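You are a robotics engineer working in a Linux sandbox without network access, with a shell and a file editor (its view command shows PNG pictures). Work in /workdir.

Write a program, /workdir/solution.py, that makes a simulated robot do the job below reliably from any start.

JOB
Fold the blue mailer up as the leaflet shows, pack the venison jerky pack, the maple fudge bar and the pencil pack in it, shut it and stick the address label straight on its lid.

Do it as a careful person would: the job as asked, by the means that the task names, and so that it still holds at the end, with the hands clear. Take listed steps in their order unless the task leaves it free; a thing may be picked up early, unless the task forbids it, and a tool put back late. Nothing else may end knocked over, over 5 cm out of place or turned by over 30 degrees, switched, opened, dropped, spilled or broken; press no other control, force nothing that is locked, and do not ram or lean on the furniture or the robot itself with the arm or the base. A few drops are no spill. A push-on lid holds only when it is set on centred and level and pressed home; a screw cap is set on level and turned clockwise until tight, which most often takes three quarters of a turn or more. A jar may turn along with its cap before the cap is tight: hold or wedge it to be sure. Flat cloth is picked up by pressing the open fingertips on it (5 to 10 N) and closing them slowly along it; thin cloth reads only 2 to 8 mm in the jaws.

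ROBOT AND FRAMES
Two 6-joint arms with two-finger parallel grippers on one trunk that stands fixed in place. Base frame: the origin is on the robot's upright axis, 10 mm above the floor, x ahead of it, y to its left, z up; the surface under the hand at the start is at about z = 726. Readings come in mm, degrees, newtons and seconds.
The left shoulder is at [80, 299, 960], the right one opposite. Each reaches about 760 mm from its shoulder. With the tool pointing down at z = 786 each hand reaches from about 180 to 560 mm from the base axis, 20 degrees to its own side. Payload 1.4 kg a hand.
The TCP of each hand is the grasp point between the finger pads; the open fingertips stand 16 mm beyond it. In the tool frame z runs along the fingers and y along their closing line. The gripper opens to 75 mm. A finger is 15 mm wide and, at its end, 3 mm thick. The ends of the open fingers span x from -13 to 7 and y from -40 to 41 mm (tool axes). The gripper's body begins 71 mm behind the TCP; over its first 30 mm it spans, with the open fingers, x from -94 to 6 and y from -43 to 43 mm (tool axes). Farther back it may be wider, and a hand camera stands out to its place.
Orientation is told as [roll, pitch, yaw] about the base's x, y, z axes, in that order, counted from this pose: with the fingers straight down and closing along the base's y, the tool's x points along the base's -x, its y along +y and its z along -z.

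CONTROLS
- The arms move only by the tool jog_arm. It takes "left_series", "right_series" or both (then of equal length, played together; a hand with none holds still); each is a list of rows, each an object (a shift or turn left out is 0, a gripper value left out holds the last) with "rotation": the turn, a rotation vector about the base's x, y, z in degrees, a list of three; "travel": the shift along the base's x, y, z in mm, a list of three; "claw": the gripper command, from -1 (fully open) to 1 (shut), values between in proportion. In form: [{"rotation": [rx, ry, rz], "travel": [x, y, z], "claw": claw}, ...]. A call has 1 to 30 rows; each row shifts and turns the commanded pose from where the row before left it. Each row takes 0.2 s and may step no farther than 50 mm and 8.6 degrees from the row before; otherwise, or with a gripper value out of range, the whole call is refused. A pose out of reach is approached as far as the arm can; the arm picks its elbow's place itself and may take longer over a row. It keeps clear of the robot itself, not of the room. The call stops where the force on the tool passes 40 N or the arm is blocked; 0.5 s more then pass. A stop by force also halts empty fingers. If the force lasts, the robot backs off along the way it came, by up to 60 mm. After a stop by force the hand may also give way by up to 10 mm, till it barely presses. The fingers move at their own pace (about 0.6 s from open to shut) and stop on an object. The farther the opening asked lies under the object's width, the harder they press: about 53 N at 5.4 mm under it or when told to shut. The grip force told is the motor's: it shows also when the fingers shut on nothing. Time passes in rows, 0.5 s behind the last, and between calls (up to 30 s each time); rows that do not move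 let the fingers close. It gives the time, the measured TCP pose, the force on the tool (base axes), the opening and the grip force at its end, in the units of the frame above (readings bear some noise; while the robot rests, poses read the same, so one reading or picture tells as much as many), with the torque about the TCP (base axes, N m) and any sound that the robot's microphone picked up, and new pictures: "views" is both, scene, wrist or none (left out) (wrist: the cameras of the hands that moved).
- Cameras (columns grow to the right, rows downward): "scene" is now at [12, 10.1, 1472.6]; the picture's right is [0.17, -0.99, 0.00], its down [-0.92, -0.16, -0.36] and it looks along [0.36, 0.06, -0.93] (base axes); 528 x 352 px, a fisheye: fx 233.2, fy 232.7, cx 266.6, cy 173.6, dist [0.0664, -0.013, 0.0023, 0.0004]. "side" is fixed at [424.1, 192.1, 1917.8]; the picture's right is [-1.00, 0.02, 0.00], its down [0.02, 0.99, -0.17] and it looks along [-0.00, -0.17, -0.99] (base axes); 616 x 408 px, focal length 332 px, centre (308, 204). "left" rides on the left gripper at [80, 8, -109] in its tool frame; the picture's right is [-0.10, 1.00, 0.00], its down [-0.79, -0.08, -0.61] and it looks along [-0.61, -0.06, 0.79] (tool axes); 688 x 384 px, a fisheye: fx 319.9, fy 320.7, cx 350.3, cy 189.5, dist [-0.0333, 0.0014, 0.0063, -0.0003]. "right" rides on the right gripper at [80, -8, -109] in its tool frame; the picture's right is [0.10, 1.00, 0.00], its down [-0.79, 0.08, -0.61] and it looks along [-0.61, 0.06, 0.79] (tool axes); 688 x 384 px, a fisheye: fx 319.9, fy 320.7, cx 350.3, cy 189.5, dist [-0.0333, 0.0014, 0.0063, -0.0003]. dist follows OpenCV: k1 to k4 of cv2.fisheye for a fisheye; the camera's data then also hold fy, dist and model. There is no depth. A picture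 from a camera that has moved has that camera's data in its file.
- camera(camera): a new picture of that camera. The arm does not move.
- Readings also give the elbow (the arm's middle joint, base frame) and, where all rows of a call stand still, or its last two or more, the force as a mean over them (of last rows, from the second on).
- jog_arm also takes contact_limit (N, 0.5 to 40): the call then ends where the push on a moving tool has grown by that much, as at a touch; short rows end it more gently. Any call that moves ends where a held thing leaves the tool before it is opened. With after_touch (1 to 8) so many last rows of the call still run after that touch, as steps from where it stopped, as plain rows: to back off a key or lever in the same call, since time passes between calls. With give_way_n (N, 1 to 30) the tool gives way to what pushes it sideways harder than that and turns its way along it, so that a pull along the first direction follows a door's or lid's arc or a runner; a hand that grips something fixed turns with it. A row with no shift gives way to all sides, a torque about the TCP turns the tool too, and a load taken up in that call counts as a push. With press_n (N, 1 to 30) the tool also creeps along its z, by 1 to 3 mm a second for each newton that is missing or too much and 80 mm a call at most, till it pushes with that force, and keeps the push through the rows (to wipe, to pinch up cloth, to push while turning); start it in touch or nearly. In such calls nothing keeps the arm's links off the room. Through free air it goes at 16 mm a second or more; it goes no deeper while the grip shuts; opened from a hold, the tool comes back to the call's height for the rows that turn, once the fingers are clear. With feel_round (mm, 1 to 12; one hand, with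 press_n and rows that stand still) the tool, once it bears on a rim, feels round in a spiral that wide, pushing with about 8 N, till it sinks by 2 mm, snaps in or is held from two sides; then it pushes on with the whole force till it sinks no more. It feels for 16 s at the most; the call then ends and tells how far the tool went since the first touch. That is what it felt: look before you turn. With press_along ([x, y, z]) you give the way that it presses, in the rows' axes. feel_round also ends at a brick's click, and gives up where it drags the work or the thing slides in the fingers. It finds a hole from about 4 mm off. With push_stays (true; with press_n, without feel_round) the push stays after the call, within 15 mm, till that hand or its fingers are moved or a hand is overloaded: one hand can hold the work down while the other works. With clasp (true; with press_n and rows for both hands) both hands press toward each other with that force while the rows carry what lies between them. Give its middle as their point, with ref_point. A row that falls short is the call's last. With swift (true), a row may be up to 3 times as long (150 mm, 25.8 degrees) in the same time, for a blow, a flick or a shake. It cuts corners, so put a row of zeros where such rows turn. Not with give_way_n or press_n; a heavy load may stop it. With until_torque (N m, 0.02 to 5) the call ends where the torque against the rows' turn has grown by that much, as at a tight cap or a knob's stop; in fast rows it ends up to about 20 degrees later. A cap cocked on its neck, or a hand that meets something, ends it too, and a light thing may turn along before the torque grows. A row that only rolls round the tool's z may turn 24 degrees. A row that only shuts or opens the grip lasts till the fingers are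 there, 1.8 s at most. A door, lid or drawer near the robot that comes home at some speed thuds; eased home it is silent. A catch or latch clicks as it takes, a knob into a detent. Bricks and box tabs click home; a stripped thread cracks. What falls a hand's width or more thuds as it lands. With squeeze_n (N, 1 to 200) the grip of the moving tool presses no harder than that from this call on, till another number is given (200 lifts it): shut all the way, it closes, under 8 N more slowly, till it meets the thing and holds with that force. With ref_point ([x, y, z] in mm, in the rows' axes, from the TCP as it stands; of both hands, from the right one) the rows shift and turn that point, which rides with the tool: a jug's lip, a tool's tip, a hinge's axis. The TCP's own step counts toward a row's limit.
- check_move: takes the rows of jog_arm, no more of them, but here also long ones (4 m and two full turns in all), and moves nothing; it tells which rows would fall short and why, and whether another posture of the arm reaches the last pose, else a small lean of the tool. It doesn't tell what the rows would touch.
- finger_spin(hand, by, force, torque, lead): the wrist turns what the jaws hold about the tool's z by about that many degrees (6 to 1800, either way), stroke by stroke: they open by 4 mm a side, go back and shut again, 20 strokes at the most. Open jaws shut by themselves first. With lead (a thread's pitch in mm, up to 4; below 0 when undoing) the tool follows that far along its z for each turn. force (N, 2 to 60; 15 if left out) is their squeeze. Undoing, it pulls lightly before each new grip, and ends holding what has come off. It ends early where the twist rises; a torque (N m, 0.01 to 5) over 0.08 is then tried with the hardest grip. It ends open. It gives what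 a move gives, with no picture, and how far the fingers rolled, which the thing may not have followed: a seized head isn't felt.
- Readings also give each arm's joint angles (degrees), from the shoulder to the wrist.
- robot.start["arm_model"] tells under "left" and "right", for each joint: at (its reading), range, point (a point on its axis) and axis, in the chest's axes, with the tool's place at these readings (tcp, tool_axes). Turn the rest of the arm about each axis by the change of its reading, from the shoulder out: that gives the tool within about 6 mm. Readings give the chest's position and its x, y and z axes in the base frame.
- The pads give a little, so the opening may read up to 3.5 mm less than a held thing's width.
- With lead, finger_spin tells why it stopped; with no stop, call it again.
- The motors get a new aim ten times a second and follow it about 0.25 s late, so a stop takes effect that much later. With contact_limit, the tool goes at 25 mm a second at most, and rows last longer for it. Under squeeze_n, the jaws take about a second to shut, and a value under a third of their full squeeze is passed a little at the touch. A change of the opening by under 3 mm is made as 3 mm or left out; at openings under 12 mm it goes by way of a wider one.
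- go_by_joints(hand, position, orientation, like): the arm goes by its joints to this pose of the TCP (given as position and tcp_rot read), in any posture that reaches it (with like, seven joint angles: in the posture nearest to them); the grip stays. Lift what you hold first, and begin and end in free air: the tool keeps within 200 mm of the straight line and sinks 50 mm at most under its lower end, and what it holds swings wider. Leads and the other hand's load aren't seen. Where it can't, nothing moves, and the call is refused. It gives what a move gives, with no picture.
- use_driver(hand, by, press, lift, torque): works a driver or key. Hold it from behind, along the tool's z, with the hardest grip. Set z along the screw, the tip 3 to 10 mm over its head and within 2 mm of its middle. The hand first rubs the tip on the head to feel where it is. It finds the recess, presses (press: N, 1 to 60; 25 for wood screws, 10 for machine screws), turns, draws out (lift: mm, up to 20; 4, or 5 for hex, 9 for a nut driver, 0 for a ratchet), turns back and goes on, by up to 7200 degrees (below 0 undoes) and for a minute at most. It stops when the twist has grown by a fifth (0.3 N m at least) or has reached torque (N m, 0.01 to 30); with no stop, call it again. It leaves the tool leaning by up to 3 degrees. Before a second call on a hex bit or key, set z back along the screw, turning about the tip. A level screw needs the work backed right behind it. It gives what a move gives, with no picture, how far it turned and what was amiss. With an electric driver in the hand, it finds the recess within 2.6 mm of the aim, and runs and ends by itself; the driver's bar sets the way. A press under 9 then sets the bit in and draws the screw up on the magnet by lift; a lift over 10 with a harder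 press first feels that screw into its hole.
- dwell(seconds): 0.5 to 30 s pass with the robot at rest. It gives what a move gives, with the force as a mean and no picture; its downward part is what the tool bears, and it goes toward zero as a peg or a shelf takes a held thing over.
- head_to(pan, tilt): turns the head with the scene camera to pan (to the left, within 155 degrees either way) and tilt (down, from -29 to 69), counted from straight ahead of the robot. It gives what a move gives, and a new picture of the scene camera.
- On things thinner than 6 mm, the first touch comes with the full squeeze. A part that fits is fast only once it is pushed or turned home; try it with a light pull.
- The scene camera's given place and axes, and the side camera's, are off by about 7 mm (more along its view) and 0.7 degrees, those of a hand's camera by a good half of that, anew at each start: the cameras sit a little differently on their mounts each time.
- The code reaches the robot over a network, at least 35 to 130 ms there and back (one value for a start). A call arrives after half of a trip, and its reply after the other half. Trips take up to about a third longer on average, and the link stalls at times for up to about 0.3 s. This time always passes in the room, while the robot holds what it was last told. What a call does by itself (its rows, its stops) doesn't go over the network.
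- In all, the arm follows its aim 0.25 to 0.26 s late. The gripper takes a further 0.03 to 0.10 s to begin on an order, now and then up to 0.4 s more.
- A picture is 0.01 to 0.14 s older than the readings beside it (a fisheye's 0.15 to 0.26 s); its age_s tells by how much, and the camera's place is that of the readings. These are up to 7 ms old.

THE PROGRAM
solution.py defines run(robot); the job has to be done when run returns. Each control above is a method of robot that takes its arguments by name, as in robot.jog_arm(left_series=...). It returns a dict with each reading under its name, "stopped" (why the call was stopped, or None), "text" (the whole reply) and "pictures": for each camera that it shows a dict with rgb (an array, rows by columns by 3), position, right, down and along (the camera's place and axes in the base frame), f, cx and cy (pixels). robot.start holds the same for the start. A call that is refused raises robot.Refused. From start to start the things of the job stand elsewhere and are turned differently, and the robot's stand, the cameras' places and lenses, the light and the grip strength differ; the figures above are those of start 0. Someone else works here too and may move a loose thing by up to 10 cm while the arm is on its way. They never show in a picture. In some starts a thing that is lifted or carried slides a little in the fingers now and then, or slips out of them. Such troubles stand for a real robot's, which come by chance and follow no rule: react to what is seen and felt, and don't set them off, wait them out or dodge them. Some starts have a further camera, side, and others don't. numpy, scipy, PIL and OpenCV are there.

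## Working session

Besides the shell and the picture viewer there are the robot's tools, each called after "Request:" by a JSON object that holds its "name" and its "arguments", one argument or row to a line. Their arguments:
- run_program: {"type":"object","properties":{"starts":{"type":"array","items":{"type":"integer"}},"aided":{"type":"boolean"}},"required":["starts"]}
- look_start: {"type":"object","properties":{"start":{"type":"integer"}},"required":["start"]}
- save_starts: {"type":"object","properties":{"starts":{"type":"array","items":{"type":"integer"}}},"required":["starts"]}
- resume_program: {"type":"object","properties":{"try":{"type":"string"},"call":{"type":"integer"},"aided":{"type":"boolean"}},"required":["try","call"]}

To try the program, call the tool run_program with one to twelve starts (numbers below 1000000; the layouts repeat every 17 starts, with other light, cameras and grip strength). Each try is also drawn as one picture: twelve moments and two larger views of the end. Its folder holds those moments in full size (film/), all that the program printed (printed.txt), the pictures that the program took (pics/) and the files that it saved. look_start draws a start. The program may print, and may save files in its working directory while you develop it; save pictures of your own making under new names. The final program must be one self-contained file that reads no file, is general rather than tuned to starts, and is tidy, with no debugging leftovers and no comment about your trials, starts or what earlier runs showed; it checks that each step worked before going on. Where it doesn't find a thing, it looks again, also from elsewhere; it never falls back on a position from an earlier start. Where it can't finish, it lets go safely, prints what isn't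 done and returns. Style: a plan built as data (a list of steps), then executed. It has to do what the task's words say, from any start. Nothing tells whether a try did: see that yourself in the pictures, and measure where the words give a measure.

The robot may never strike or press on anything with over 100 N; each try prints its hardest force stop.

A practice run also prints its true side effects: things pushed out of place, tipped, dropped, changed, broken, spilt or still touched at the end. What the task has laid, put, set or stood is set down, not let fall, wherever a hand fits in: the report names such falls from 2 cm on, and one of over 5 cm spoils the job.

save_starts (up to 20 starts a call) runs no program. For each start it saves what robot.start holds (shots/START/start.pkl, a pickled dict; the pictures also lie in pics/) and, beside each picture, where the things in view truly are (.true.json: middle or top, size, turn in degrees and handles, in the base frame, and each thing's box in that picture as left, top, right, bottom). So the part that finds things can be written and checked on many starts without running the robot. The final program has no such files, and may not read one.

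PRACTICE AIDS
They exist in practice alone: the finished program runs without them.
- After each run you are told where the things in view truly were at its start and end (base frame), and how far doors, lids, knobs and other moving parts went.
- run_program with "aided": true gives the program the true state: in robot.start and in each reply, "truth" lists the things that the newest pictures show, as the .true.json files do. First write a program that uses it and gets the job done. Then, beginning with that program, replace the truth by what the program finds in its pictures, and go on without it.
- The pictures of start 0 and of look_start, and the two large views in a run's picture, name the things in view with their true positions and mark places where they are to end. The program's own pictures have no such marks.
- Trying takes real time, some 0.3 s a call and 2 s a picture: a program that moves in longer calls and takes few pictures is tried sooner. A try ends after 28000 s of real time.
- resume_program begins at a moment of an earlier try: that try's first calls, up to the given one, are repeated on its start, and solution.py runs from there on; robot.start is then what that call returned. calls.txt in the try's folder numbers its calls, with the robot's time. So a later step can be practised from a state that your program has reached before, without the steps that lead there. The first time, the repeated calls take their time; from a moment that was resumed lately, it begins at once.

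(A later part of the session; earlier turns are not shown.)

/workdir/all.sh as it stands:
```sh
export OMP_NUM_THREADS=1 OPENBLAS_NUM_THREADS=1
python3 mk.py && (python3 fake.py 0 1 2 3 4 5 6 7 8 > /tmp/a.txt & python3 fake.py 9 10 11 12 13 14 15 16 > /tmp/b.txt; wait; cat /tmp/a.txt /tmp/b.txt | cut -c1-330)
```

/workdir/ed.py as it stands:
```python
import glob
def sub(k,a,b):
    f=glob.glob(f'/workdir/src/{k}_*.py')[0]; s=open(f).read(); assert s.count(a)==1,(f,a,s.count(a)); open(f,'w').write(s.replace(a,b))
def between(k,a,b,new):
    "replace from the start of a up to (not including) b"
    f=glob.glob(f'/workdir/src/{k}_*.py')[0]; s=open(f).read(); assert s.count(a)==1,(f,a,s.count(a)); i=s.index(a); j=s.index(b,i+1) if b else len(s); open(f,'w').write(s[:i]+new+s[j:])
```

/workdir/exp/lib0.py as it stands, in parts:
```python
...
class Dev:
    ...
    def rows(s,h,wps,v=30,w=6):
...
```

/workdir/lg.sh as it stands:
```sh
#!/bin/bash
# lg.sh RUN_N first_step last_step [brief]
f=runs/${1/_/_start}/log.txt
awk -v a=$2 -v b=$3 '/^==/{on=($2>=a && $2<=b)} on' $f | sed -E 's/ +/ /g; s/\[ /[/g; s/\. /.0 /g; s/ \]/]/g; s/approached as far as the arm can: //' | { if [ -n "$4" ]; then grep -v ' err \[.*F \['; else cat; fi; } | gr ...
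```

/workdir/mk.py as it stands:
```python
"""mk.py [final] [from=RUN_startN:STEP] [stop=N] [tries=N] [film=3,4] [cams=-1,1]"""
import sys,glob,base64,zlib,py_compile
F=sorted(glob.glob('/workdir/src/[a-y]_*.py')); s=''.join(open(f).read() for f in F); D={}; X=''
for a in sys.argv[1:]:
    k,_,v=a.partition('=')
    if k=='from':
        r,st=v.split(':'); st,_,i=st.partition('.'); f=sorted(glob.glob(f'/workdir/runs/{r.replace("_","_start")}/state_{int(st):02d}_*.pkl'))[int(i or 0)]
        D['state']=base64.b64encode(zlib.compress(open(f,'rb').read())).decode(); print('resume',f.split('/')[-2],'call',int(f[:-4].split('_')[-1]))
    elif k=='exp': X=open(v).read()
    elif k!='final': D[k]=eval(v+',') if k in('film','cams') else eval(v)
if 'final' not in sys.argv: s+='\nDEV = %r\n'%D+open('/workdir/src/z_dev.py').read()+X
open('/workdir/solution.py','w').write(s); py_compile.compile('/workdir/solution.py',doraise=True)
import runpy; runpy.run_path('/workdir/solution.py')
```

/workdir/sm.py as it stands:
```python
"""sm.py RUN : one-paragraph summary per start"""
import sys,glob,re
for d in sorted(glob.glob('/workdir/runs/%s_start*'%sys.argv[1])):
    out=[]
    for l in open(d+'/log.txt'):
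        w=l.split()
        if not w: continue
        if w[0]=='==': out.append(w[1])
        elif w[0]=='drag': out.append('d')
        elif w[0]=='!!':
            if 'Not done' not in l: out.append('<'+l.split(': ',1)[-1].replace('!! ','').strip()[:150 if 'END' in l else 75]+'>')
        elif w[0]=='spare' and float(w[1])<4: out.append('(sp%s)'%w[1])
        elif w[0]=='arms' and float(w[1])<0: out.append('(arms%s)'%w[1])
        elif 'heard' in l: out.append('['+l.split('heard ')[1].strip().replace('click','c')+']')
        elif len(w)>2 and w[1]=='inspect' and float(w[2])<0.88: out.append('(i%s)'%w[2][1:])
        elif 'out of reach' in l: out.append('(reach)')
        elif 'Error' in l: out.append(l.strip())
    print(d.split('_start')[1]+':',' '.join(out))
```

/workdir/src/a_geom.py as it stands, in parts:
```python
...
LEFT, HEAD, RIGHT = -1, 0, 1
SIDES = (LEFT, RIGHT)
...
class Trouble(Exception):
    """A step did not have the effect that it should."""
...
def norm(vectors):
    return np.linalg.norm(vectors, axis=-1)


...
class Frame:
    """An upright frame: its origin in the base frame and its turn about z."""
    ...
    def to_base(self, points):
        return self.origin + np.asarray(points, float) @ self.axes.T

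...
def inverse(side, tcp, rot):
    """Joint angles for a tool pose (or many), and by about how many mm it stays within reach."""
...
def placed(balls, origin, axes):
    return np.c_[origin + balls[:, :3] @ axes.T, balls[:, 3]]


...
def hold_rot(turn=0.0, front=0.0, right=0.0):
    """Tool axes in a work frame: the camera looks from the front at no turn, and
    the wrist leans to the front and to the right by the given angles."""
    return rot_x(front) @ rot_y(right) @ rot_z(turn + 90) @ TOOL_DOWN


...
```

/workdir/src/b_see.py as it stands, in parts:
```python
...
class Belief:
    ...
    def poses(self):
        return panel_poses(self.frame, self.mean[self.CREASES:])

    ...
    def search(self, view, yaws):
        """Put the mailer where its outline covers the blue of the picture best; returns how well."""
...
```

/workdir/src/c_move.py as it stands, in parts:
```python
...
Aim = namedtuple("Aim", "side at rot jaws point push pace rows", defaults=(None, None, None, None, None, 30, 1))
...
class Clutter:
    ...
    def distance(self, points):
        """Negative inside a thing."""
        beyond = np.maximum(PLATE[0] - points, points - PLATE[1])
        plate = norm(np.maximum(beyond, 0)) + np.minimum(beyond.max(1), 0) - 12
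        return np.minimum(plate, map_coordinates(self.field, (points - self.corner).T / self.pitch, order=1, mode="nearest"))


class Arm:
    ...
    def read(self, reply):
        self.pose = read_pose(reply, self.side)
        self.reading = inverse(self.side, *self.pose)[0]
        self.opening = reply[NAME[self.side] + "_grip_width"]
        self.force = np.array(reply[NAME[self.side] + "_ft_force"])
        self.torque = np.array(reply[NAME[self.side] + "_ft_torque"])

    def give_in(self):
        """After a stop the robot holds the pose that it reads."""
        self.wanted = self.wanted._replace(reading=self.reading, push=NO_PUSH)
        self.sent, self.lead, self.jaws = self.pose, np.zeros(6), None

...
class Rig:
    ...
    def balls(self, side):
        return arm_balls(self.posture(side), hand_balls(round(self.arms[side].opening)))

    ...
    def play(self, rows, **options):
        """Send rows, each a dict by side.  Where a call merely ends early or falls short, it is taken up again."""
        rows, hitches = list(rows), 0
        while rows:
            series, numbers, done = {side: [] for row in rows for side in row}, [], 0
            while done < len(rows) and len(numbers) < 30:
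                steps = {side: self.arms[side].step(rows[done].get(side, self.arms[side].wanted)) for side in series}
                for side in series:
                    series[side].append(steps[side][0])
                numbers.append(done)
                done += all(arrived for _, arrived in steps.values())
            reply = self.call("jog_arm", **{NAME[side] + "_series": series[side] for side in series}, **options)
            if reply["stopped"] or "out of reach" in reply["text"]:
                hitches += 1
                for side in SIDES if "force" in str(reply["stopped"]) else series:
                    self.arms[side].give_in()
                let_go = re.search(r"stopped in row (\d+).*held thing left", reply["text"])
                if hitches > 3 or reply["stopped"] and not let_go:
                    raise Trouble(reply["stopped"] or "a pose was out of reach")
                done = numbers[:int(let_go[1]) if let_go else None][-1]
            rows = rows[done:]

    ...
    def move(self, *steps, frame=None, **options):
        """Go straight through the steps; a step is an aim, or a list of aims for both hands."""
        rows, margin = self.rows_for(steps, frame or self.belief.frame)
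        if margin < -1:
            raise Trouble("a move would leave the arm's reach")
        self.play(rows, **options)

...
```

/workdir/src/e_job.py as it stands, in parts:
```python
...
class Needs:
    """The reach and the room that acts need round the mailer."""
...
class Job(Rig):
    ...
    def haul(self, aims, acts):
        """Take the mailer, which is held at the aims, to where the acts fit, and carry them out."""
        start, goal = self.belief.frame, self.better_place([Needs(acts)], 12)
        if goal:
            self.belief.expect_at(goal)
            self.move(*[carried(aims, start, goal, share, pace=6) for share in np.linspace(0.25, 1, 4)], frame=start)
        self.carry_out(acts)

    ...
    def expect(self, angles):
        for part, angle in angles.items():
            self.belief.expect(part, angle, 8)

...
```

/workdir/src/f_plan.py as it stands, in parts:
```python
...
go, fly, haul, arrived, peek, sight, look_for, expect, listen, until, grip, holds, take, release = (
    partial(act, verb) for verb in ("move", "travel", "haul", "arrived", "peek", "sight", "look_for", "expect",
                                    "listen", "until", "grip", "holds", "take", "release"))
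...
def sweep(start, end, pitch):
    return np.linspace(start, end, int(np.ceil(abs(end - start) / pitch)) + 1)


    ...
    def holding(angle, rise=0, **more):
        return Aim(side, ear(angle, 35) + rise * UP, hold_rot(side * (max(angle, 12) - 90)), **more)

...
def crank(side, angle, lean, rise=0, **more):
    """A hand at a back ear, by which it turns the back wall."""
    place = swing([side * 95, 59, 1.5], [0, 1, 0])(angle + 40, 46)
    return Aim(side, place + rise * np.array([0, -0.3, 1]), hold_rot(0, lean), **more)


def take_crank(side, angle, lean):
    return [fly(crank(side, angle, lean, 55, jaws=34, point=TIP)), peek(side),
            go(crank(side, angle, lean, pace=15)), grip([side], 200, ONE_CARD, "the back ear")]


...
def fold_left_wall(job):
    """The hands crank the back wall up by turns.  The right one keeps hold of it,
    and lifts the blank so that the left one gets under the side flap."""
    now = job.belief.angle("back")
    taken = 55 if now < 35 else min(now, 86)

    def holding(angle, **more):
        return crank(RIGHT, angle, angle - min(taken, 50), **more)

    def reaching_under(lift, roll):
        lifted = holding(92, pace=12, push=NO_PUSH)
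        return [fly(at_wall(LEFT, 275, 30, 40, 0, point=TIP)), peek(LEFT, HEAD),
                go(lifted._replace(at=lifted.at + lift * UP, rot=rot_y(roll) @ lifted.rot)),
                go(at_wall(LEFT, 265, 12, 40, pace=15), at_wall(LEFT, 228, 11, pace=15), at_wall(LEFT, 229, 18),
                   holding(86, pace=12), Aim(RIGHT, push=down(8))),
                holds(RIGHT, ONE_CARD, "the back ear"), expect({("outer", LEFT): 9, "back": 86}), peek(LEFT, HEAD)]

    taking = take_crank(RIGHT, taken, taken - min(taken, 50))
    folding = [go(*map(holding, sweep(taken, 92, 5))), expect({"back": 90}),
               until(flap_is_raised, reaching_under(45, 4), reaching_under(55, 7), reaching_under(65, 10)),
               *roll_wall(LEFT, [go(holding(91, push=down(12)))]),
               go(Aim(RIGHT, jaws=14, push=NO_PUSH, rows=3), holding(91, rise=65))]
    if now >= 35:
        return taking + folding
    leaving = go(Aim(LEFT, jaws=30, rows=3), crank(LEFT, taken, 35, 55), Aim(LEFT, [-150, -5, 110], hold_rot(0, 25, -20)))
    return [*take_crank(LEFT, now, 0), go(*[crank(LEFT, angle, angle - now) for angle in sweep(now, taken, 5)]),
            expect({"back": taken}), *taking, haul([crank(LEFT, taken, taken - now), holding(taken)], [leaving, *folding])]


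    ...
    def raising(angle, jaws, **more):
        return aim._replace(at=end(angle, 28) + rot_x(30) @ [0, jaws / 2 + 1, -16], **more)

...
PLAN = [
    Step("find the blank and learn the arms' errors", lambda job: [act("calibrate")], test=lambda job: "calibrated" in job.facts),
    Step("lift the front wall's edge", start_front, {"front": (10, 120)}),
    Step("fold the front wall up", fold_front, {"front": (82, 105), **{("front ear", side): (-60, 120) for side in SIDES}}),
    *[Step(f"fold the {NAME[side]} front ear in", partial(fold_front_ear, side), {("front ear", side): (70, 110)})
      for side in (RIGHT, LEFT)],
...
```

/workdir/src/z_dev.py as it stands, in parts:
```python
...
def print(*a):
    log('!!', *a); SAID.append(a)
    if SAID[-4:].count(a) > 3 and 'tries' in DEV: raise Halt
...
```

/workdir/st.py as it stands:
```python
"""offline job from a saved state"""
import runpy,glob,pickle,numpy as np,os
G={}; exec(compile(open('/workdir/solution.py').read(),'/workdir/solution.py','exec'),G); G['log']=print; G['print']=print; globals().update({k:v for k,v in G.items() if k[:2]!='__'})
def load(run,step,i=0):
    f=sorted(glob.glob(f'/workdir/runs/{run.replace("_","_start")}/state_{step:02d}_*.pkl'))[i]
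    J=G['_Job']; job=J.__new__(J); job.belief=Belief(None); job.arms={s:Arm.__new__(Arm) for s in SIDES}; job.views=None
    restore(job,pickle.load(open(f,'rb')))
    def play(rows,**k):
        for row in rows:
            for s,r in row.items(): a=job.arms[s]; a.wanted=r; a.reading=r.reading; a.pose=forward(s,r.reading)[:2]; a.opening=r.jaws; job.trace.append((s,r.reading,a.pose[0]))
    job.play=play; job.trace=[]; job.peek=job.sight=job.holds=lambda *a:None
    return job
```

```bash
cd /workdir && grep '!!' /tmp/dry/12/log.txt | head -2; cat >> st.py <<'E'
def why(job,acts,frame=None):
    n=Needs(acts); F=frame or job.belief.frame; b=placed(n.balls,F.origin,F.axes); d=job.clutter.distance(b[:,:3])-b[:,3]; i=d.argmin()
    print(' frame',F.origin,round(F.yaw),'ball',n.balls[i],b[i,:3],round(d[i]))
    for s,(t,r) in n.poses.items():
        q,m=inverse(s,F.to_base(t),F.axes@r); i=m.argmin(); print('  ',s,'margin',round(m[i]),q[i],t[i])
def dry(k,step,i=0):
    os.system(f'rm -f /workdir/runs/dry_start0; ln -s /tmp/dry/{k} /workdir/runs/dry_start0'); j=load('dry_0',step,i); os.remove('/workdir/runs/dry_start0'); return j
E
cat > tq.py <<'E'
from st import *
for k in (9,13): j=dry(k,9); why(j,PLAN[9].acts(j))
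j=dry(12,4,1); why(j,PLAN[4].acts(j))
for s in range(1,10):
    print(s); j=dry(0,s); A=PLAN[s].acts(j); j=dry(12,1); why(j,A,Frame([318,-150,j.belief.table],-90))
E
python3 tq.py
```

```text
!! fold the left front ear in: a pose is out of reach
!! fold the left front ear in: a pose is out of reach
 frame [383.  -36.7 745. ] -93 ball [ -95.  -129.5  230.2   35. ] [257.8  63.9 975.2] 76
   -1 margin 3 [28.  74.9 28.  77.1 90.  25.5] [-95.   94.2  47.1]
   1 margin 65 [23.2 34.9 85.  55.6 92.2 25.7] [ 95.   37.1 118.3]
 frame [316.7 -92.5 735. ] -104 ball [ -95.  -129.5  230.2   35. ] [213.3  30.3 965.2] 38
   -1 margin 1 [38.8 78.4 23.2 78.4 90.  25.2] [-95.   94.2  47.1]
   1 margin 88 [ 18.4  14.7 117.1  43.9  92.6  31.9] [ 95.   37.1 118.3]
 frame [ 309.7 -109.   726. ] -98 ball [177.8 -88.  115.1  24. ] [ 198.2 -273.1  841.1] -3
   -1 margin -3 [ 49.2  15.4 117.3  47.3  90.  119.4] [-122.6  -79.   126. ]
   1 margin 56 [ -0.9  22.4 147.   -7.   70.    7.2] [131.   21.2  17.3]
1
 frame [ 318. -150.  726.] -90 ball [  11.  -145.8  148.9   20. ] [ 172.2 -161.   874.9] -25
   1 margin 45 [ 42.9  17.1 152.5   8.1  92.2 -47.1] [ 55.  -99.3  16.4]
2
 frame [ 318. -150.  726.] -90 ball [  45.2 -155.8  132.2   20. ] [ 162.2 -195.2  858.2] -35
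   1 margin 8 [ 17.3   1.2 170.9  -8.1  69.  -67.9] [  78.9 -102.2   24.6]
   -1 margin 101 [48.7 41.8 86.9 25.1 86.2 46.7] [-44.   41.2  97.3]
3
 frame [ 318. -150.  726.] -90 ball [ 133.7 -126.4  122.    12.6] [ 191.6 -283.7  848. ] 2
   1 margin 45 [ -4.7   2.3 152.6  25.1  90.   73.3] [122.6 -79.   61. ]
   -1 margin 121 [ 42.3  39.4 114.5   0.5  83.4  40.9] [-131.    21.2   17.3]
4
 frame [ 318. -150.  726.] -90 ball [-133.7 -126.4  122.    12.6] [191.6 -16.3 848. ] 2
   -1 margin -33 [ 56.5  21.3 109.3  49.4  90.  134.5] [-122.6  -79.   126. ]
   1 margin 79 [ -8.7  27.7 135.6   5.3  66.   -9.2] [131.   21.2  17.3]
5
 frame [ 318. -150.  726.] -90 ball [107.5 -41.8 155.   24. ] [ 276.2 -257.5  881. ] 75
   1 margin 86 [  3.4  28.7 131.9  -4.7  88.5   4.4] [121.9  84.   17.6]
6
 frame [ 318. -150.  726.] -90 ball [ 46.7 -34.6 133.1  24. ] [ 283.4 -196.7  859.1] 82
   1 margin 96 [  0.6  29.2 127.2   3.3  80.8   4. ] [116.7  85.2  26. ]
   -1 margin 89 [44.1 44.4 82.3 27.5 84.2 42.5] [-61.   76.2  97.3]
7
 frame [ 318. -150.  726.] -90 ball [-126.4  -41.8  143.3   24. ] [276.2 -23.6 869.3] 75
   -1 margin -28 [ 54.7  88.6  13.8  92.1 129.4  52.2] [-102.9   84.    36.5]
8
 frame [ 318. -150.  726.] -90 ball [-145.3  -34.6  114.1   24. ] [283.4  -4.7 840.1] 82
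   -1 margin 50 [49.9 58.9 65.1 35.6 99.  50. ] [-31.2  85.2  45. ]
   1 margin 103 [  4.5  34.1 123.6   5.6  69.2   4.7] [61.  76.2 17.3]
9
 frame [ 318. -150.  726.] -90 ball [-95.  -76.2 192.9  50. ] [241.8 -55.  918.9] 18
   -1 margin 0 [41.9 79.8 22.4 77.8 90.  41.9] [-95.   94.2  47.1]
   1 margin 92 [  9.6  18.2 114.8  42.1  90.8   9.6] [ 95.   37.1 118.3]
```

```bash
cd /workdir && grep -h -o -E "out of reach.*degrees\)|right_position.*" runs/074_start3/text34[0-3].txt runs/074_start3/text352.txt | cut -c1-200; ./lg.sh 074_3 16 16 | sed -n '12,26p' | cut -c1-130
```

```text
right_position: [514.8, -215.2, 945.8]
out of reach, approached as far as the arm can: row 6 (row 6: joint 4 at its end (1 is at the shoulder); short by 12.0 mm and 1.0 degrees)
right_position: [517.9, -209.5, 943.2]
out of reach, approached as far as the arm can: row 1 (row 1: joint 4 at its end (1 is at the shoulder); short by 7.0 mm and 1.0 degrees)
right_position: [519.3, -207.2, 942.7]
out of reach, approached as far as the arm can: row 1 (row 1: joint 4 at its end (1 is at the shoulder); short by 6.0 mm and 1.0 degrees)
right_position: [521.4, -205.7, 942.5]
out of reach, approached as far as the arm can: row 1 (row 1: joint 4 at its end (1 is at the shoulder); short by 3.0 mm and 1.0 degrees)
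right_position: [515.9, -212.6, 943.5]
out of reach, approached as far as the arm can: row 6 (row 6: joint 4 at its end (1 is at the shoulder); short by 12.0 mm and 1.0 degrees)
 332 t655 l [-54.9 59.2 97.5] err [1.7 1.4 0.5] F [0.0 -0.8 -3.1] g 33.8
 332 t655 r [131.2 61.2 98.9] err [-2.2 0.5 1.9] F [-1.0 1.9 -2.1] g 33.8
 338 inspect 0.93 [458.5 -35.0 734.1 -89.8] err [-1.5 -1.0 -1.9 0.2] fit 0.84
 spare 7 lying 131
 340 ['right hand out of reach, row 6 (row 6: joint 4 at its end (1 is at the shoulder); short by 12.0 mm and 1.0 degrees)']
 341 ['right hand out of reach, row 1 (row 1: joint 4 at its end (1 is at the shoulder); short by 7.0 mm and 1.0 degrees)']
 342 ['right hand out of reach, row 1 (row 1: joint 4 at its end (1 is at the shoulder); short by 6.0 mm and 1.0 degrees)']
 343 ['right hand out of reach, row 1 (row 1: joint 4 at its end (1 is at the shoulder); short by 3.0 mm and 1.0 degrees)']
!! lead the lid's wings into the box: a pose was out of reach
 344 t671 l [-163.8 61.7 194.8] err [3.2 -1.5 0.3] F [0.9 1.4 1.7] g 48.1
 344 t671 r [166.6 57.8 191.0] err [-0.7 -0.4 -1.9] F [0.9 3.0 2.1] g 48.1
 350 inspect 0.93 [457.9 -35.7 734.1 -89.8] err [-2.1 -1.7 -1.9 0.2] fit 0.84
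== 16 lead the lid's wings into the box call 350 t680
 spare 7 lying 130
 352 ['right hand out of reach, row 6 (row 6: joint 4 at its end (1 is at the shoulder); short by 12.0 mm and 1.0 degrees)']
```

```bash
cd /workdir && cat > /tmp/e.py <<'E'
from ed import *
sub('f','''    leaving = go(Aim(LEFT, jaws=30, rows=3), crank(LEFT, taken, 35, 55), Aim(LEFT, [-150, -5, 110], hold_rot(0, 25, -20)))
    return [*take_crank(LEFT, now, 0), go(*[crank(LEFT, angle, angle - now) for angle in sweep(now, taken, 5)]),
            expect({"back": taken}), *taking, haul([crank(LEFT, taken, taken - now), holding(taken)], [leaving, *folding])]''',
'''    raising = [crank(LEFT, angle, 7 + angle - now) for angle in sweep(now, taken, 5)]
    leaving = go(Aim(LEFT, jaws=30, rows=3), crank(LEFT, taken, 40, 55), Aim(LEFT, [-150, -5, 110], hold_rot(0, 25, -20)))
    return [*take_crank(LEFT, now, 7), go(*raising), expect({"back": taken}), *taking,
            haul([raising[-1], holding(taken)], [leaving, *folding])]''')
sub('c','''            if reply["stopped"] or "out of reach" in reply["text"]:
                hitches += 1
                for side in SIDES if "force" in str(reply["stopped"]) else series:
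                    self.arms[side].give_in()
                let_go''','''            short = "out of reach" in reply["text"]
            astray = short and max(norm(self.arms[side].lag) for side in series) > 7
            if reply["stopped"] or short:
                for side in SIDES if "force" in str(reply["stopped"]) else series:
                    self.arms[side].give_in()
            if reply["stopped"] or astray:
                hitches += 1
                let_go''')
s=open('src/c_move.py').read().replace('margin < -1:','margin < -6:'); open('src/c_move.py','w').write(s)
sub('e','[Needs(acts)], 12)','[Needs(acts)], 8)')
E
PYTHONPATH=. python3 /tmp/e.py; sed -n '/def play/,/rows = rows\[done/p' src/c_move.py | tail -16; grep -rh "out of reach" runs/0[4-6]*/printed.txt runs/0[4-6]*/log.txt runs/0[4-7]*/text*.txt 2>/dev/null | cut -c1-260 | sed -E 's/[0-9]+(\.[0-9])?/N/g' | sort | uniq -c | sort -rn | head -5
```

```text
                    series[side].append(steps[side][0])
                numbers.append(done)
                done += all(arrived for _, arrived in steps.values())
            reply = self.call("jog_arm", **{NAME[side] + "_series": series[side] for side in series}, **options)
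            short = "out of reach" in reply["text"]
            astray = short and max(norm(self.arms[side].lag) for side in series) > 7
            if reply["stopped"] or short:
                for side in SIDES if "force" in str(reply["stopped"]) else series:
                    self.arms[side].give_in()
            if reply["stopped"] or astray:
                hitches += 1
                let_go = re.search(r"stopped in row (\d+).*held thing left", reply["text"])
                if hitches > 3 or reply["stopped"] and not let_go:
                    raise Trouble(reply["stopped"] or "a pose was out of reach")
                done = numbers[:int(let_go[1]) if let_go else None][-1]
            rows = rows[done:]
      5 right hand out of reach, approached as far as the arm can: row N (row N: joint N at its end (N is at the shoulder); short by N mm and N degrees)
      5 lift the front wall's edge: a pose was out of reach
      5 !! lift the front wall's edge: a pose was out of reach
      3       N ['left hand out of reach, approached as far as the arm can: row N (row N: the arm would meet the other arm; short by N mm and N degrees)']
      2       N ['right hand out of reach, approached as far as the arm can: row N (row N: the arm would meet the other arm; short by N mm and N degrees)']
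```

```bash
cd /workdir && cat > /tmp/e.py <<'E'
from ed import *
between('c','''            short = "out of reach"''','''            rows = rows[done:]''','''            if reply["stopped"] or "out of reach" in reply["text"]:
                hitches += 1
                astray = max(norm(self.arms[side].lag) for side in series) > 8
                for side in SIDES if "force" in str(reply["stopped"]) else series:
                    self.arms[side].give_in()
                let_go = re.search(r"stopped in row (\\d+).*held thing left", reply["text"])
                if (reply["stopped"] and not let_go) or (hitches > 3 and astray):
                    raise Trouble(reply["stopped"] or "a pose was out of reach")
                if hitches <= 3:
                    done = numbers[:int(let_go[1]) if let_go else None][-1]
''')
E
PYTHONPATH=. python3 /tmp/e.py; grep -n "let_go = " src/c_move.py; bash all.sh | grep -v "Not done" | uniq | sed -E 's/ calls.*cpu//'
```

```text
157:                let_go = re.search(r"stopped in row (\d+).*held thing left", reply["text"])
0 13  1:(383,-10,-92) 16:(472,-16,-90)
1 27  1:(378,-113,-112) 2:(380,-110,-91) 4:(352,-97,-103) 7:(318,-94,-110) 9:(402,-112,-117H) 11:(427,-56,-101) 16:(468,-23,-90)
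2 27  1:(392,-124,-94) 4:(359,-118,-104) 7:(356,-72,-83) 9:(401,-91,-70) 9:(460,-137,-71H) 11:(426,-68,-100) 16:(469,-20,-90)
3 18  3:(380,26,-86) 9:(387,16,-100H) 11:(425,9,-100) 16:(464,-28,-90)
4 14  1:(371,10,-91) 13:(0,0,PULL) 16:(458,-12,-90)
5 13  1:(358,-9,-90) <11 15> <11 17> 16:(459,-25,-90)
6 30  1:(356,-119,-56) 2:(342,-103,-62) 3:(334,-99,-87) 4:(330,-124,-101) 7:(299,-107,-114) 9:(398,-140,-114H) 11:(416,-111,-98) 16:(465,-27,-90)
7 20  2:(396,-65,-101) 7:(360,-68,-91) 9:(398,-90,-113H) 11:(442,-30,-99) 16:(471,-29,-90)
8 21  3:(375,-117,-101) 7:(347,-78,-105) 9:(397,-103,-110H) 11:(426,-60,-98) 16:(458,-25,-90)
9 14  1:(386,-37,-94) 15:(0,0,PULL) 16:(454,-21,-91)
10 18  1:(397,-37,-94) 9:(398,-39,-109H) 11:(430,-32,-101) 16:(471,-15,-90)
11 15  2:(380,-2,-89) 16:(472,-15,-90)
12 37  1:(389,-119,-139) 2:(337,-178,-74) [2! 3 8] 3:(318,-149,-85) 4:(317,-126,-99) [4! -0 14] 7:(290,-114,-117) 9:(401,-154,-117H) 11:(427,-98,-101) 16:(471,-22,-90)
13 21  2:(390,-115,-97) 7:(319,-96,-111) 9:(397,-145,-111H) 11:(424,-93,-99) 16:(465,-30,-91)
14 18  3:(375,-69,-95) 9:(376,-104,-92H) 11:(424,-52,-100) 16:(466,-23,-90)
15 14  1:(386,-36,-93) 15:(0,0,PULL) 16:(458,-24,-91)
16 22  1:(354,-65,-56) 3:(343,-26,-90) 9:(373,-51,-90H) 11:(426,4,-100) 16:(463,-16,-90)
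```

```bash
cd /workdir && python3 mk.py tries=4
```

```text
(no output)
```

Request:
{"name": "run_program", "arguments": {
  "starts": [12,2,15,6],
  "aided": true
}}

```text
start 12: the program ran to its end; ended at 746 s after 435 calls; force stops 0; side effects: none; picture: runs/076_start12/film.png
truly, at the start (base frame, mm): blue mailer middle [262.0, -180.0, 727.0], turned -84.0 degrees; venison jerky pack middle [415.0, 198.0, 738.0], turned -14.0 degrees; blue mailer inside top [266.0, -179.0, 729.0], turned -84.0 degrees; maple fudge bar middle [437.0, 275.0, 738.0], turned -16.0 degrees; pencil pack middle [460.0, 352.0, 738.0], turned -18.0 degrees; address label middle [295.0, -488.0, 801.0], turned -96.0 degrees; blue mailer back wall middle [357.0, -169.0, 727.0], turned to -0.0 degrees (shut 90.0, open 0.0); blue mailer lid middle [450.0, -158.0, 727.0], turned to -0.0 degrees (shut 90.0, open 0.0); blue mailer right back ear middle [369.0, -290.0, 727.0], turned to 0.0 degrees (shut 90.0, open 0.0); blue mailer left back ear middle [342.0, -48.0, 727.0], turned to 0.0 degrees (shut 90.0, open 0.0); blue mailer right lid wing middle [463.0, -272.0, 727.0], turned to 0.0 degrees (shut 90.0, open 0.0); blue mailer left inner wall middle [238.0, 33.0, 727.0], turned to 0.0 degrees (shut 90.0, open 0.0); blue mailer right outer wall middle [277.0, -314.0, 727.0], turned to -0.0 degrees (shut 90.0, open 0.0); blue mailer left lid wing middle [437.0, -45.0, 727.0], turned to 0.0 degrees (shut 90.0, open 0.0); blue mailer left wall top middle [242.0, -6.0, 727.0], turned to 0.0 degrees (shut 90.0, open 0.0); blue mailer left outer wall middle [247.0, -46.0, 727.0], turned to -0.0 degrees (shut 90.0, open 0.0)
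truly, at the end (base frame, mm): blue mailer middle [301.0, -146.0, 727.0], turned -98.0 degrees; venison jerky pack middle [415.0, 198.0, 738.0], turned -14.0 degrees; blue mailer inside top [305.0, -147.0, 729.0], turned -98.0 degrees; maple fudge bar middle [437.0, 275.0, 738.0], turned -16.0 degrees; pencil pack middle [460.0, 352.0, 738.0], turned -18.0 degrees; address label middle [295.0, -488.0, 801.0], turned -96.0 degrees; label feeder middle [335.0, -492.0, 763.0], turned -96.0 degrees; blue mailer right inner wall middle [272.0, -358.0, 727.0], turned to -0.0 degrees (shut 90.0, open 0.0); blue mailer right wall top middle [277.0, -320.0, 727.0], turned to 0.1 degrees (shut 90.0, open 0.0); blue mailer right front ear middle [250.0, -238.0, 766.0], turned to 83.4 degrees (shut 90.0, open 0.0); blue mailer right outer wall middle [283.0, -280.0, 727.0], turned to -0.0 degrees (shut 90.0, open 0.0); blue mailer left inner wall middle [330.0, 66.0, 727.0], turned to -0.0 degrees (shut 90.0, open 0.0); blue mailer right back ear middle [378.0, -279.0, 727.0], turned to 0.0 degrees (shut 90.0, open 0.0); blue mailer left wall top middle [325.0, 27.0, 727.0], turned to 0.2 degrees (shut 90.0, open 0.0); treat tray middle [437.0, 275.0, 730.0], turned -16.0 degrees; blue mailer left front ear middle [250.0, -17.0, 761.0], turned to -8.2 degrees (shut 90.0, open 0.0)
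truly, parts that move: blue mailer back wall turns from 90 (shut) to 0 (open) degrees: -0 at the start, -0 to -0 on the way, 0 at the end; blue mailer lid turns from 90 (shut) to 0 (open) degrees: -0 at the start, -0 to -0 on the way, 0 at the end; blue mailer right back ear turns from 90 (shut) to 0 (open) degrees: 0 at the start, 0 to 0 on the way, 0 at the end; blue mailer left back ear turns from 90 (shut) to 0 (open) degrees: 0 at the start, 0 to 0.3 on the way, 0.3 at the end; blue mailer right lid wing turns from 90 (shut) to 0 (open) degrees: 0 at the start, 0 to 0.1 on the way, 0.1 at the end; blue mailer left inner wall turns from 90 (shut) to 0 (open) degrees: 0 at the start, 0 to 0 on the way, -0 at the end; blue mailer right outer wall turns from 90 (shut) to 0 (open) degrees: -0 at the start, -0.3 to -0 on the way, -0 at the end; blue mailer left lid wing turns from 90 (shut) to 0 (open) degrees: 0 at the start, 0 to 0.3 on the way, 0.3 at the end

start 2: the program ran to its end; ended at 565 s after 290 calls; force stops 2, the hardest at 59 N; side effects: camp box right side is still touched; camp box left side is still touched; camp box left inner is still touched; camp box front is still touched; picture: runs/076_start2/film.png
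truly, at the start (base frame, mm): blue mailer middle [453.0, -109.0, 731.0], turned -42.0 degrees; venison jerky pack middle [606.0, 253.0, 742.0], turned 99.0 degrees; blue mailer inside top [456.0, -106.0, 733.0], turned -42.0 degrees; maple fudge bar middle [527.0, 243.0, 742.0], turned 97.0 degrees; pencil pack middle [448.0, 234.0, 742.0], turned 95.0 degrees; address label middle [404.0, -452.0, 805.0], turned -102.0 degrees; label feeder middle [444.0, -460.0, 767.0], turned -102.0 degrees; blue mailer right front ear middle [479.0, -260.0, 731.0], turned to -0.0 degrees (shut 90.0, open 0.0); blue mailer front wall middle [389.0, -179.0, 731.0], turned to 0.0 degrees (shut 90.0, open 0.0); treat tray middle [527.0, 243.0, 734.0], turned 97.0 degrees
truly, at the end (base frame, mm): blue mailer middle [232.0, 256.0, 896.0], turned -159.0 degrees; venison jerky pack middle [638.0, 268.0, 742.0], turned 101.0 degrees; blue mailer inside top [233.0, 252.0, 894.0], turned -159.0 degrees; maple fudge bar middle [559.0, 256.0, 742.0], turned 99.0 degrees; pencil pack middle [480.0, 244.0, 742.0], turned 97.0 degrees; address label middle [404.0, -452.0, 805.0], turned -102.0 degrees; blue mailer left inner wall middle [329.0, 266.0, 921.0], turned to 122.3 degrees (shut 90.0, open 0.0); blue mailer left outer wall middle [334.0, 270.0, 918.0], turned to 90.4 degrees (shut 90.0, open 0.0); blue mailer left wall top middle [341.0, 247.0, 948.0], turned to 57.2 degrees (shut 90.0, open 0.0); blue mailer left front ear middle [322.0, 295.0, 940.0], turned to 89.9 degrees (shut 90.0, open 0.0); blue mailer left back ear middle [340.0, 239.0, 896.0], turned to 90.0 degrees (shut 90.0, open 0.0); blue mailer front wall middle [227.0, 282.0, 962.0], turned to 85.1 degrees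 (shut 90.0, open 0.0); blue mailer back wall middle [257.0, 187.0, 884.0], turned to 81.1 degrees (shut 90.0, open 0.0); blue mailer left lid wing middle [395.0, 154.0, 922.0], turned to -1.3 degrees (shut 90.0, open 0.0); blue mailer lid middle [288.0, 114.0, 931.0], turned to -20.6 degrees (shut 90.0, open 0.0); blue mailer right front ear middle [142.0, 228.0, 954.0], turned to 82.4 degrees (shut 90.0, open 0.0)
truly, parts that move: blue mailer right front ear turns from 90 (shut) to 0 (open) degrees: -0 at the start, -71.7 to 143 on the way, 82.4 at the end; blue mailer front wall turns from 90 (shut) to 0 (open) degrees: 0 at the start, 0 to 159.3 on the way, 85.1 at the end; blue mailer left back ear turns from 90 (shut) to 0 (open) degrees: 0 at the start, 0 to 146.7 on the way, 90 at the end; blue mailer left outer wall turns from 90 (shut) to 0 (open) degrees: -0 at the start, -0 to 90.5 on the way, 90.4 at the end; blue mailer left wall top turns from 90 (shut) to 0 (open) degrees: 0 at the start, 0 to 71.4 on the way, 57.2 at the end; blue mailer left lid wing turns from 90 (shut) to 0 (open) degrees: 0 at the start, -2.6 to 0.5 on the way, -1.3 at the end; blue mailer left inner wall turns from 90 (shut) to 0 (open) degrees: 0 at the start, 0 to 125.7 on the way, 122.3 at the end; blue mailer back wall turns from 90 (shut) to 0 (open) degrees: -0 at the start, -0 to 92.3 on the way, 81.1 at the end

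start 15: the program ran to its end; ended at 943 s after 479 calls; force stops 0; side effects: none; picture: runs/076_start15/film.png
truly, at the start (base frame, mm): blue mailer middle [423.0, -10.0, 743.0], turned -82.0 degrees; venison jerky pack middle [531.0, 293.0, 753.0], turned -62.0 degrees; blue mailer inside top [427.0, -9.0, 744.0], turned -82.0 degrees; maple fudge bar middle [603.0, 328.0, 753.0], turned -64.0 degrees; pencil pack middle [675.0, 363.0, 753.0], turned -66.0 degrees; address label middle [422.0, -466.0, 816.0], turned -98.0 degrees; blue mailer front wall middle [329.0, -23.0, 743.0], turned to 0.0 degrees (shut 90.0, open 0.0); blue mailer right front ear middle [347.0, -143.0, 743.0], turned to -0.0 degrees (shut 90.0, open 0.0); blue mailer right outer wall middle [442.0, -143.0, 743.0], turned to -0.0 degrees (shut 90.0, open 0.0); blue mailer left front ear middle [313.0, 98.0, 743.0], turned to -0.0 degrees (shut 90.0, open 0.0); blue mailer right wall top middle [447.0, -183.0, 743.0], turned to 0.0 degrees (shut 90.0, open 0.0); blue mailer right inner wall middle [453.0, -222.0, 743.0], turned to 0.0 degrees (shut 90.0, open 0.0); blue mailer left outer wall middle [404.0, 124.0, 743.0], turned to -0.0 degrees (shut 90.0, open 0.0); blue mailer right back ear middle [533.0, -117.0, 743.0], turned to 0.0 degrees (shut 90.0, open 0.0); blue mailer back wall middle [518.0, 4.0, 743.0], turned to -0.0 degrees (shut 90.0, open 0.0); blue mailer left wall top middle [399.0, 164.0, 743.0], turned to 0.0 degrees (shut 90.0, open 0.0)
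truly, at the end (base frame, mm): blue mailer middle [443.0, -30.0, 743.0], turned -76.0 degrees; venison jerky pack middle [451.0, -27.0, 752.0], turned -76.0 degrees; blue mailer inside top [447.0, -29.0, 744.0], turned -76.0 degrees; maple fudge bar middle [451.0, -25.0, 768.0], turned -77.0 degrees; pencil pack middle [451.0, -30.0, 784.0], turned -76.0 degrees; address label middle [439.0, -54.0, 815.0], turned -77.0 degrees; blue mailer left wall top middle [421.0, 62.0, 816.0], turned to 91.7 degrees (shut 90.0, open 0.0); blue mailer right wall top middle [466.0, -123.0, 816.0], turned to 91.7 degrees (shut 90.0, open 0.0); label feeder middle [462.0, -472.0, 779.0], turned -98.0 degrees; blue mailer left outer wall middle [420.0, 65.0, 780.0], turned to 89.6 degrees (shut 90.0, open 0.0); blue mailer right front ear middle [434.0, -131.0, 778.0], turned to 89.5 degrees (shut 90.0, open 0.0); blue mailer left back ear middle [452.0, 70.0, 777.0], turned to 89.5 degrees (shut 90.0, open 0.0); blue mailer left lid wing middle [424.0, 55.0, 786.0], turned to 89.2 degrees (shut 90.0, open 0.0); blue mailer left inner wall middle [422.0, 58.0, 780.0], turned to 87.7 degrees (shut 90.0, open 0.0); blue mailer left front ear middle [389.0, 54.0, 778.0], turned to 89.5 degrees (shut 90.0, open 0.0); blue mailer right outer wall middle [467.0, -126.0, 780.0], turned to 89.6 degrees (shut 90.0, open 0.0)
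truly, parts that move: blue mailer front wall turns from 90 (shut) to 0 (open) degrees: 0 at the start, 0 to 159.1 on the way, 89.3 at the end; blue mailer right front ear turns from 90 (shut) to 0 (open) degrees: -0 at the start, -70.9 to 144.1 on the way, 89.5 at the end; blue mailer right outer wall turns from 90 (shut) to 0 (open) degrees: -0 at the start, -0 to 90.3 on the way, 89.6 at the end; blue mailer left front ear turns from 90 (shut) to 0 (open) degrees: -0 at the start, -70.9 to 143.1 on the way, 89.5 at the end; blue mailer right wall top turns from 90 (shut) to 0 (open) degrees: 0 at the start, 0 to 99 on the way, 91.7 at the end; blue mailer right inner wall turns from 90 (shut) to 0 (open) degrees: 0 at the start, 0 to 104.6 on the way, 87.8 at the end; blue mailer left outer wall turns from 90 (shut) to 0 (open) degrees: -0 at the start, -0 to 90.3 on the way, 89.6 at the end; blue mailer right back ear turns from 90 (shut) to 0 (open) degrees: 0 at the start, 0 to 148.3 on the way, 89.5 at the end

start 6: the program ran to its end; ended at 1111 s after 569 calls; force stops 1, the hardest at 45 N; side effects: none; picture: runs/076_start6/film.png
truly, at the start (base frame, mm): blue mailer middle [240.0, -170.0, 736.0], turned -107.0 degrees; venison jerky pack middle [407.0, 231.0, 746.0], turned -39.0 degrees; blue mailer inside top [244.0, -171.0, 737.0], turned -107.0 degrees; maple fudge bar middle [460.0, 291.0, 746.0], turned -41.0 degrees; pencil pack middle [513.0, 351.0, 746.0], turned -43.0 degrees; address label middle [293.0, -535.0, 809.0], turned -71.0 degrees; blue mailer back wall middle [331.0, -198.0, 736.0], turned to -0.0 degrees (shut 90.0, open 0.0); blue mailer lid middle [421.0, -227.0, 736.0], turned to -0.0 degrees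 (shut 90.0, open 0.0); blue mailer left back ear middle [366.0, -82.0, 736.0], turned to 0.0 degrees (shut 90.0, open 0.0); blue mailer left lid wing middle [455.0, -118.0, 736.0], turned to 0.0 degrees (shut 90.0, open 0.0); blue mailer left outer wall middle [281.0, -41.0, 736.0], turned to -0.0 degrees (shut 90.0, open 0.0); blue mailer right back ear middle [293.0, -314.0, 736.0], turned to 0.0 degrees (shut 90.0, open 0.0); blue mailer right lid wing middle [386.0, -336.0, 736.0], turned to 0.0 degrees (shut 90.0, open 0.0); blue mailer tuck flap middle [507.0, -254.0, 736.0], turned to -0.0 degrees (shut 90.0, open 0.0); blue mailer left inner wall middle [304.0, 35.0, 736.0], turned to 0.0 degrees (shut 90.0, open 0.0); blue mailer left wall top middle [293.0, -3.0, 736.0], turned to 0.0 degrees (shut 90.0, open 0.0)
truly, at the end (base frame, mm): blue mailer middle [457.0, -40.0, 736.0], turned -83.0 degrees; venison jerky pack middle [466.0, -41.0, 745.0], turned -83.0 degrees; maple fudge bar middle [464.0, -42.0, 761.0], turned -83.0 degrees; pencil pack middle [464.0, -42.0, 777.0], turned -83.0 degrees; address label middle [456.0, -61.0, 808.0], turned -83.0 degrees; treat tray middle [460.0, 291.0, 739.0], turned -41.0 degrees; blue mailer left wall top middle [446.0, 54.0, 809.0], turned to 90.3 degrees (shut 90.0, open 0.0); blue mailer right wall top middle [469.0, -135.0, 809.0], turned to 91.8 degrees (shut 90.0, open 0.0); blue mailer left outer wall middle [445.0, 58.0, 772.0], turned to 89.6 degrees (shut 90.0, open 0.0); blue mailer right outer wall middle [469.0, -138.0, 772.0], turned to 89.6 degrees (shut 90.0, open 0.0); blue mailer left front ear middle [413.0, 50.0, 771.0], turned to 89.5 degrees (shut 90.0, open 0.0); blue mailer left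 lid wing middle [448.0, 47.0, 779.0], turned to 89.2 degrees (shut 90.0, open 0.0); blue mailer left inner wall middle [446.0, 51.0, 773.0], turned to 89.1 degrees (shut 90.0, open 0.0); blue mailer right lid wing middle [470.0, -127.0, 779.0], turned to 89.2 degrees (shut 90.0, open 0.0); blue mailer right inner wall middle [468.0, -131.0, 773.0], turned to 87.6 degrees (shut 90.0, open 0.0); blue mailer left back ear middle [477.0, 58.0, 770.0], turned to 89.5 degrees (shut 90.0, open 0.0)
truly, parts that move: blue mailer back wall turns from 90 (shut) to 0 (open) degrees: -0 at the start, -0.1 to 92.3 on the way, 91 at the end; blue mailer lid turns from 90 (shut) to 0 (open) degrees: -0 at the start, -1.5 to 91.4 on the way, 91.3 at the end; blue mailer left back ear turns from 90 (shut) to 0 (open) degrees: 0 at the start, 0 to 143.2 on the way, 89.5 at the end; blue mailer left lid wing turns from 90 (shut) to 0 (open) degrees: 0 at the start, -2.5 to 91.6 on the way, 89.2 at the end; blue mailer left outer wall turns from 90 (shut) to 0 (open) degrees: -0 at the start, -0 to 90.3 on the way, 89.6 at the end; blue mailer right back ear turns from 90 (shut) to 0 (open) degrees: 0 at the start, 0 to 150.7 on the way, 89.5 at the end; blue mailer right lid wing turns from 90 (shut) to 0 (open) degrees: 0 at the start, 0 to 91.2 on the way, 89.2 at the end; blue mailer tuck flap turns from 90 (shut) to 0 (open) degrees: -0 at the start, -1.4 to 116.5 on the way, 88.4 at the end
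```

```bash
cd /workdir && python3 sm.py 076
```

```text
12: 0 1 d <a move would leave the arm's reach> 1 d d 2 d d d d (sp-2) (reach) (reach) (reach) (reach) (reach) <settle left 199 [ 15.4 -27.   21. ]> 2 d (sp3) (reach) (reach) (reach) (reach) (reach) (reach) (reach) <settle left 238 [ 14.6 -23.9  14.1]> 3 d d d (sp3) 4 d d d d (sp-14) <a pose is out of reach> 4 d d d (sp-12) <a pose is out of reach> 4 (sp-12) <a pose is out of reach> 4 (sp-12) <a pose is out of reach> <halt>
15: 0 1 d 2 3 4 5 6 7 8 9 [c, c] 11 [c, c] 13 14 15 15 15 16 d 17 18 19 19 21 <END t943 clicks 2 ven[0, 8, 9] y0 t0 map[-2, 8, 25] y-1 t0 pen[1, 7, 41] y0 t0 add[22, -9, 72] y-1 t2>
2: 0 1 d 2 3 4 d 5 6 7 8 9 (reach) <stopped in row 1 (left hand): the force on the tool passed its limit at 56 > <settle left 253 [-83.3 -12.2 -14.4]> <settle right 255 [ 21.6 -59.6 -11.6]> <stopped in row 2 (left hand): the force on the tool passed its limit at 59 > <settle left 262 [-20.1   2.9  -4.6]> <settle right 264 [-1.1 17.3 14.1]> <the mailer does not look as it should> <the mailer does not look as it should> <the mailer does not look as it should> <the mailer does not look as it should> <halt>
6: 0 1 d d 2 d <stopped in row 9 (left hand): the force on the tool passed its limit at 45 > <settle left 131 [  7.5 -12.4   8.3]> 2 3 d 4 d 5 6 7 8 9 d d [c, c] 11 d [c, c] 13 14 15 16 d 17 18 19 19 21 22 <END t1111 clicks 2 ven[2, 8, 9] y0 t0 map[2, 6, 25] y0 t0 pen[2, 6, 41] y0 t0 add[20, -3, 72] y0 t2>
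```

```bash
cd /workdir && ./lg.sh 076_2 9 9 | sed -n '2,3p;17,52p' | cut -c1-190
```

```text
 spare 22 lying 80
 220 peek [381.0 -37.3 728.0 -88.1] err [-3.0 -2.3 -2.0 -0.1] rfe 79/83 fit 0.94
 230 t452 l [-150.9 -4.5 110.0] err [-0.9 0.5 -0.0] F [1.0 3.2 -2.0] g 30.0
 231 blue[389, -36, 732] y-89 t0 bw=92
 231 t454 r [93.7 31.1 38.1] err [-1.3 2.9 2.4] F [-2.0 0.9 7.0] g 2.0
 232 l=-2
 234 peek [386.7 -37.9 728.0 -88.1] err [-2.3 -1.9 -3.0 0.9] fw 87/90 rbe 80/90 fit 0.94
 235 blue[389, -36, 757] y-88 t20 row=3 bw=72
 235 t458 r [96.8 27.2 78.2] err [1.8 -1.0 -2.5] F [-1.4 1.1 -3.1] g 2.0
 236 blue[391, -46, 731] y-88 t0 rbe=92 liw=4 row=0 lwt=5 bw=87 low=7
 236 t461 l [-232.9 -5.7 12.6] err [-3.9 -1.7 -5.4] F [-0.7 -1.8 -1.0] g 0.0
 236 t461 r [99.2 36.8 40.3] err [4.2 4.8 1.6] F [2.7 -1.4 13.3] g 2.0
 238 peek [386.5 -47.2 728.0 -87.3] err [-4.5 -1.2 -2.0 0.7] lbe 83/86 lwt 1/5 liw 1/4 rbe 80/93 fit 0.94
 239 liw=8 lwt=13 low=90
 239 t466 l [-83.8 -2.9 127.9] err [-1.4 1.1 -0.7] F [-2.7 -2.8 0.0] g 0.0
 240 liw=15 lwt=22 lfe=90
 240 t469 l [-72.1 -2.3 119.5] err [-0.1 1.7 -0.0] F [-4.5 -2.3 1.5] g 0.0
 241 blue[390, -46, 731] y-87 t0 lwt=35 lbe=90
 241 t475 l [-92.4 -1.8 93.9] err [1.3 2.2 1.4] F [-3.5 -2.9 2.1] g 74.9
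 242 lwt=65
 242 t477 l [-79.5 -2.0 70.5] err [0.8 2.0 1.3] F [-2.1 -1.3 2.0] g 74.9
 243 rbe=90 llw=-3
 243 t477 r [93.6 35.7 39.6] err [-1.4 6.8 3.4] F [-0.8 1.2 13.5] g 2.0
 244 blue[390, -47, 731] y-87 t0 liw=94 lwt=67
 244 t481 l [-80.4 -0.9 16.2] err [3.6 3.1 1.2] F [-2.2 -1.0 2.7] g 31.6
 245 blue[391, -47, 732] y-87 t0 liw=113
 245 t484 l [-91.2 -1.5 16.3] err [4.8 2.5 2.3] F [-7.6 -1.5 5.3] g 8.6
 246 blue[391, -47, 731] y-87 t0 liw=111 lwt=69
 246 t487 l [-88.0 -48.3 80.1] err [5.2 2.8 1.5] F [-1.0 -1.8 27.9] g 9.8
 247 liw=109 lwt=67 ["left hand out of reach, row 1 (row 1: the arm can't take that pose from this posture; short by 0.0 mm and 8.0 degrees)"]
 248 blue[394, -49, 732] y-87 t1 liw=103 lwt=71 ['stopped in row 1 (left hand): the force on the tool passed its limit at 56 N (the readings are from after the 
 248 t491 l [-88.5 -46.3 82.6] err [0.0 0.0 0.] F [-2.6 -1.6 10.1] g 16.0
!! fold the back wall and the left wall: stopped in row 1 (left hand): the force on the tool passed its limit at 56 N (the readings are from after the stop); th
 249 blue[393, -47, 731] y-87 t0 liw=94 rbe=86 lwt=69
 249 t492 l [-84.7 9.2 18.1] err [3.0 1.8 0.4] F [-0.8 -1.2 9.2] g 30.0
 249 t492 r [95.2 35.3 38.7] err [-0.4 -1.3 -1.0] F [-1.0 -0.8 0.0] g 16.0
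 250 blue[385, -35, 771] y-87 t13 liw=98 rbe=78 lwt=61 row=4 fw=88
 250 t494 l [-43.1 384.6 808.9] err [-5.2 -7.2 -7.1] F [-0.0 -0.1 -2.6] g 30.0
```

```bash
cd /workdir && ./lg.sh 076_15 18 19 | grep -v -E 'spare| l \[-(11|12)' | sed -E 's/(penc|mapl|veni)\[[^t]*t[0-9]+ //g' | sed -n '1,24p' | cut -c1-110; for r in 076_6; do echo $r $(./lg.sh $r 17 22 b | grep -o -E '(tf|\bl)=[0-9]+|== [0-9]+|blue[^t]*t|(tf|\bl) [0-9]+/[0-9]+' | tr '\n' ' '); done
```

```text
== 18 bend the tuck flap farther call 398 t764
 402 peek [451.6 -30.8 739.0 -90.9] err [-2.4 -0.8 -3.0 0.1] fit 0.99
 403 t774 l [-93.1 13.7 73.4] err [1.9 -1.3 -2.6] F [-1.1 1.7 26.8] g 0.0
 404 blue[455, -31, 743] y-90 t0 tf=96 l=56
 405 t782 r [-6.2 -63.3 79.8] err [3.8 -4.9 -3.2] F [2.8 -5.4 0.2] g 0.0
 406 tf=55 bw=88
 406 t786 r [-7.0 -135.2 77.3] err [3.0 -0.2 -2.7] F [0.8 1.6 -2.0] g 0.0
 413 inspect 0.94 [451.7 -30.9 739.0 -90.7] err [-3.3 0.1 -3.0 -0.7] fw 105/91 lfe 95/90 rfe 95/90 fit 0.86
== 19 tuck the flap in call 413 t795
 417 peek [452.6 -31.1 739.0 -90.8] err [-2.4 -0.1 -3.0 -0.8] fw 106/91 lfe 95/90 rfe 95/90 fit 0.94
 418 t808 l [-92.8 14.2 73.8] err [2.2 -0.8 -2.2] F [-1.2 0.3 27.0] g 0.0
 419 tf=112
 420 t817 r [33.6 -47.9 79.0] err [3.6 -1.4 -2.0] F [1.8 -5.1 0.0] g 0.0
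 421 t818 r [31.3 -47.5 60.2] err [1.3 1.5 0.2] F [-1.8 2.0 2.4] g 0.0
 422 blue[450, -27, 743] y-85 t0 l=53
 422 t823 l [-63.0 7.1 109.2] err [5.0 9.7 1.3] F [0.1 3.5 2.6] g 0.0
 423 blue[444, -29, 743] y-77 t0 l=52 tf=61
 423 t825 l [-61.7 0.4 105.4] err [6.3 6.1 4.1] F [0.3 2.2 1.7] g 0.0
 423 t825 r [71.4 -92.7 139.2] err [1.4 -2.7 -0.8] F [-2.0 3.0 -0.8] g 0.0
 424 blue[444, -28, 743] y-77 t0 l=86 fw=91 tf=53
 424 t831 l [-61.7 -9.4 77.5] err [6.3 1.6 0.0] F [0.8 0.7 15.4] g 0.0
 425 l=69
 425 t832 l [-79.8 -11.3 134.2] err [0.2 -0.3 -0.3] F [0.6 1.9 -2.5] g 0.0
 431 inspect 0.95 [441.3 -28.0 739.0 -76.7] err [-2.7 -0.0 -3.0 0.3] lfe 96/90 rfe 95/90 fit 0.94
076_6 == 17 tf=57 l=86 tf=30 l=69 == 18 tf=97 l=57 tf=56 == 19 tf=112 l=48 tf=114 l=56 blue[458, -38, 736] y-83 t tf=67 l=86 tf=53 l=69 == 19 tf=116 l=48 l=58 l=60 blue[458, -41, 736] y-83 t l=65 tf=104 blue[457, -40, 736] y-83 t l=91 tf=88 l 88/91 == 21 l 88/91 l 87/91 == 22 l 87/91
```

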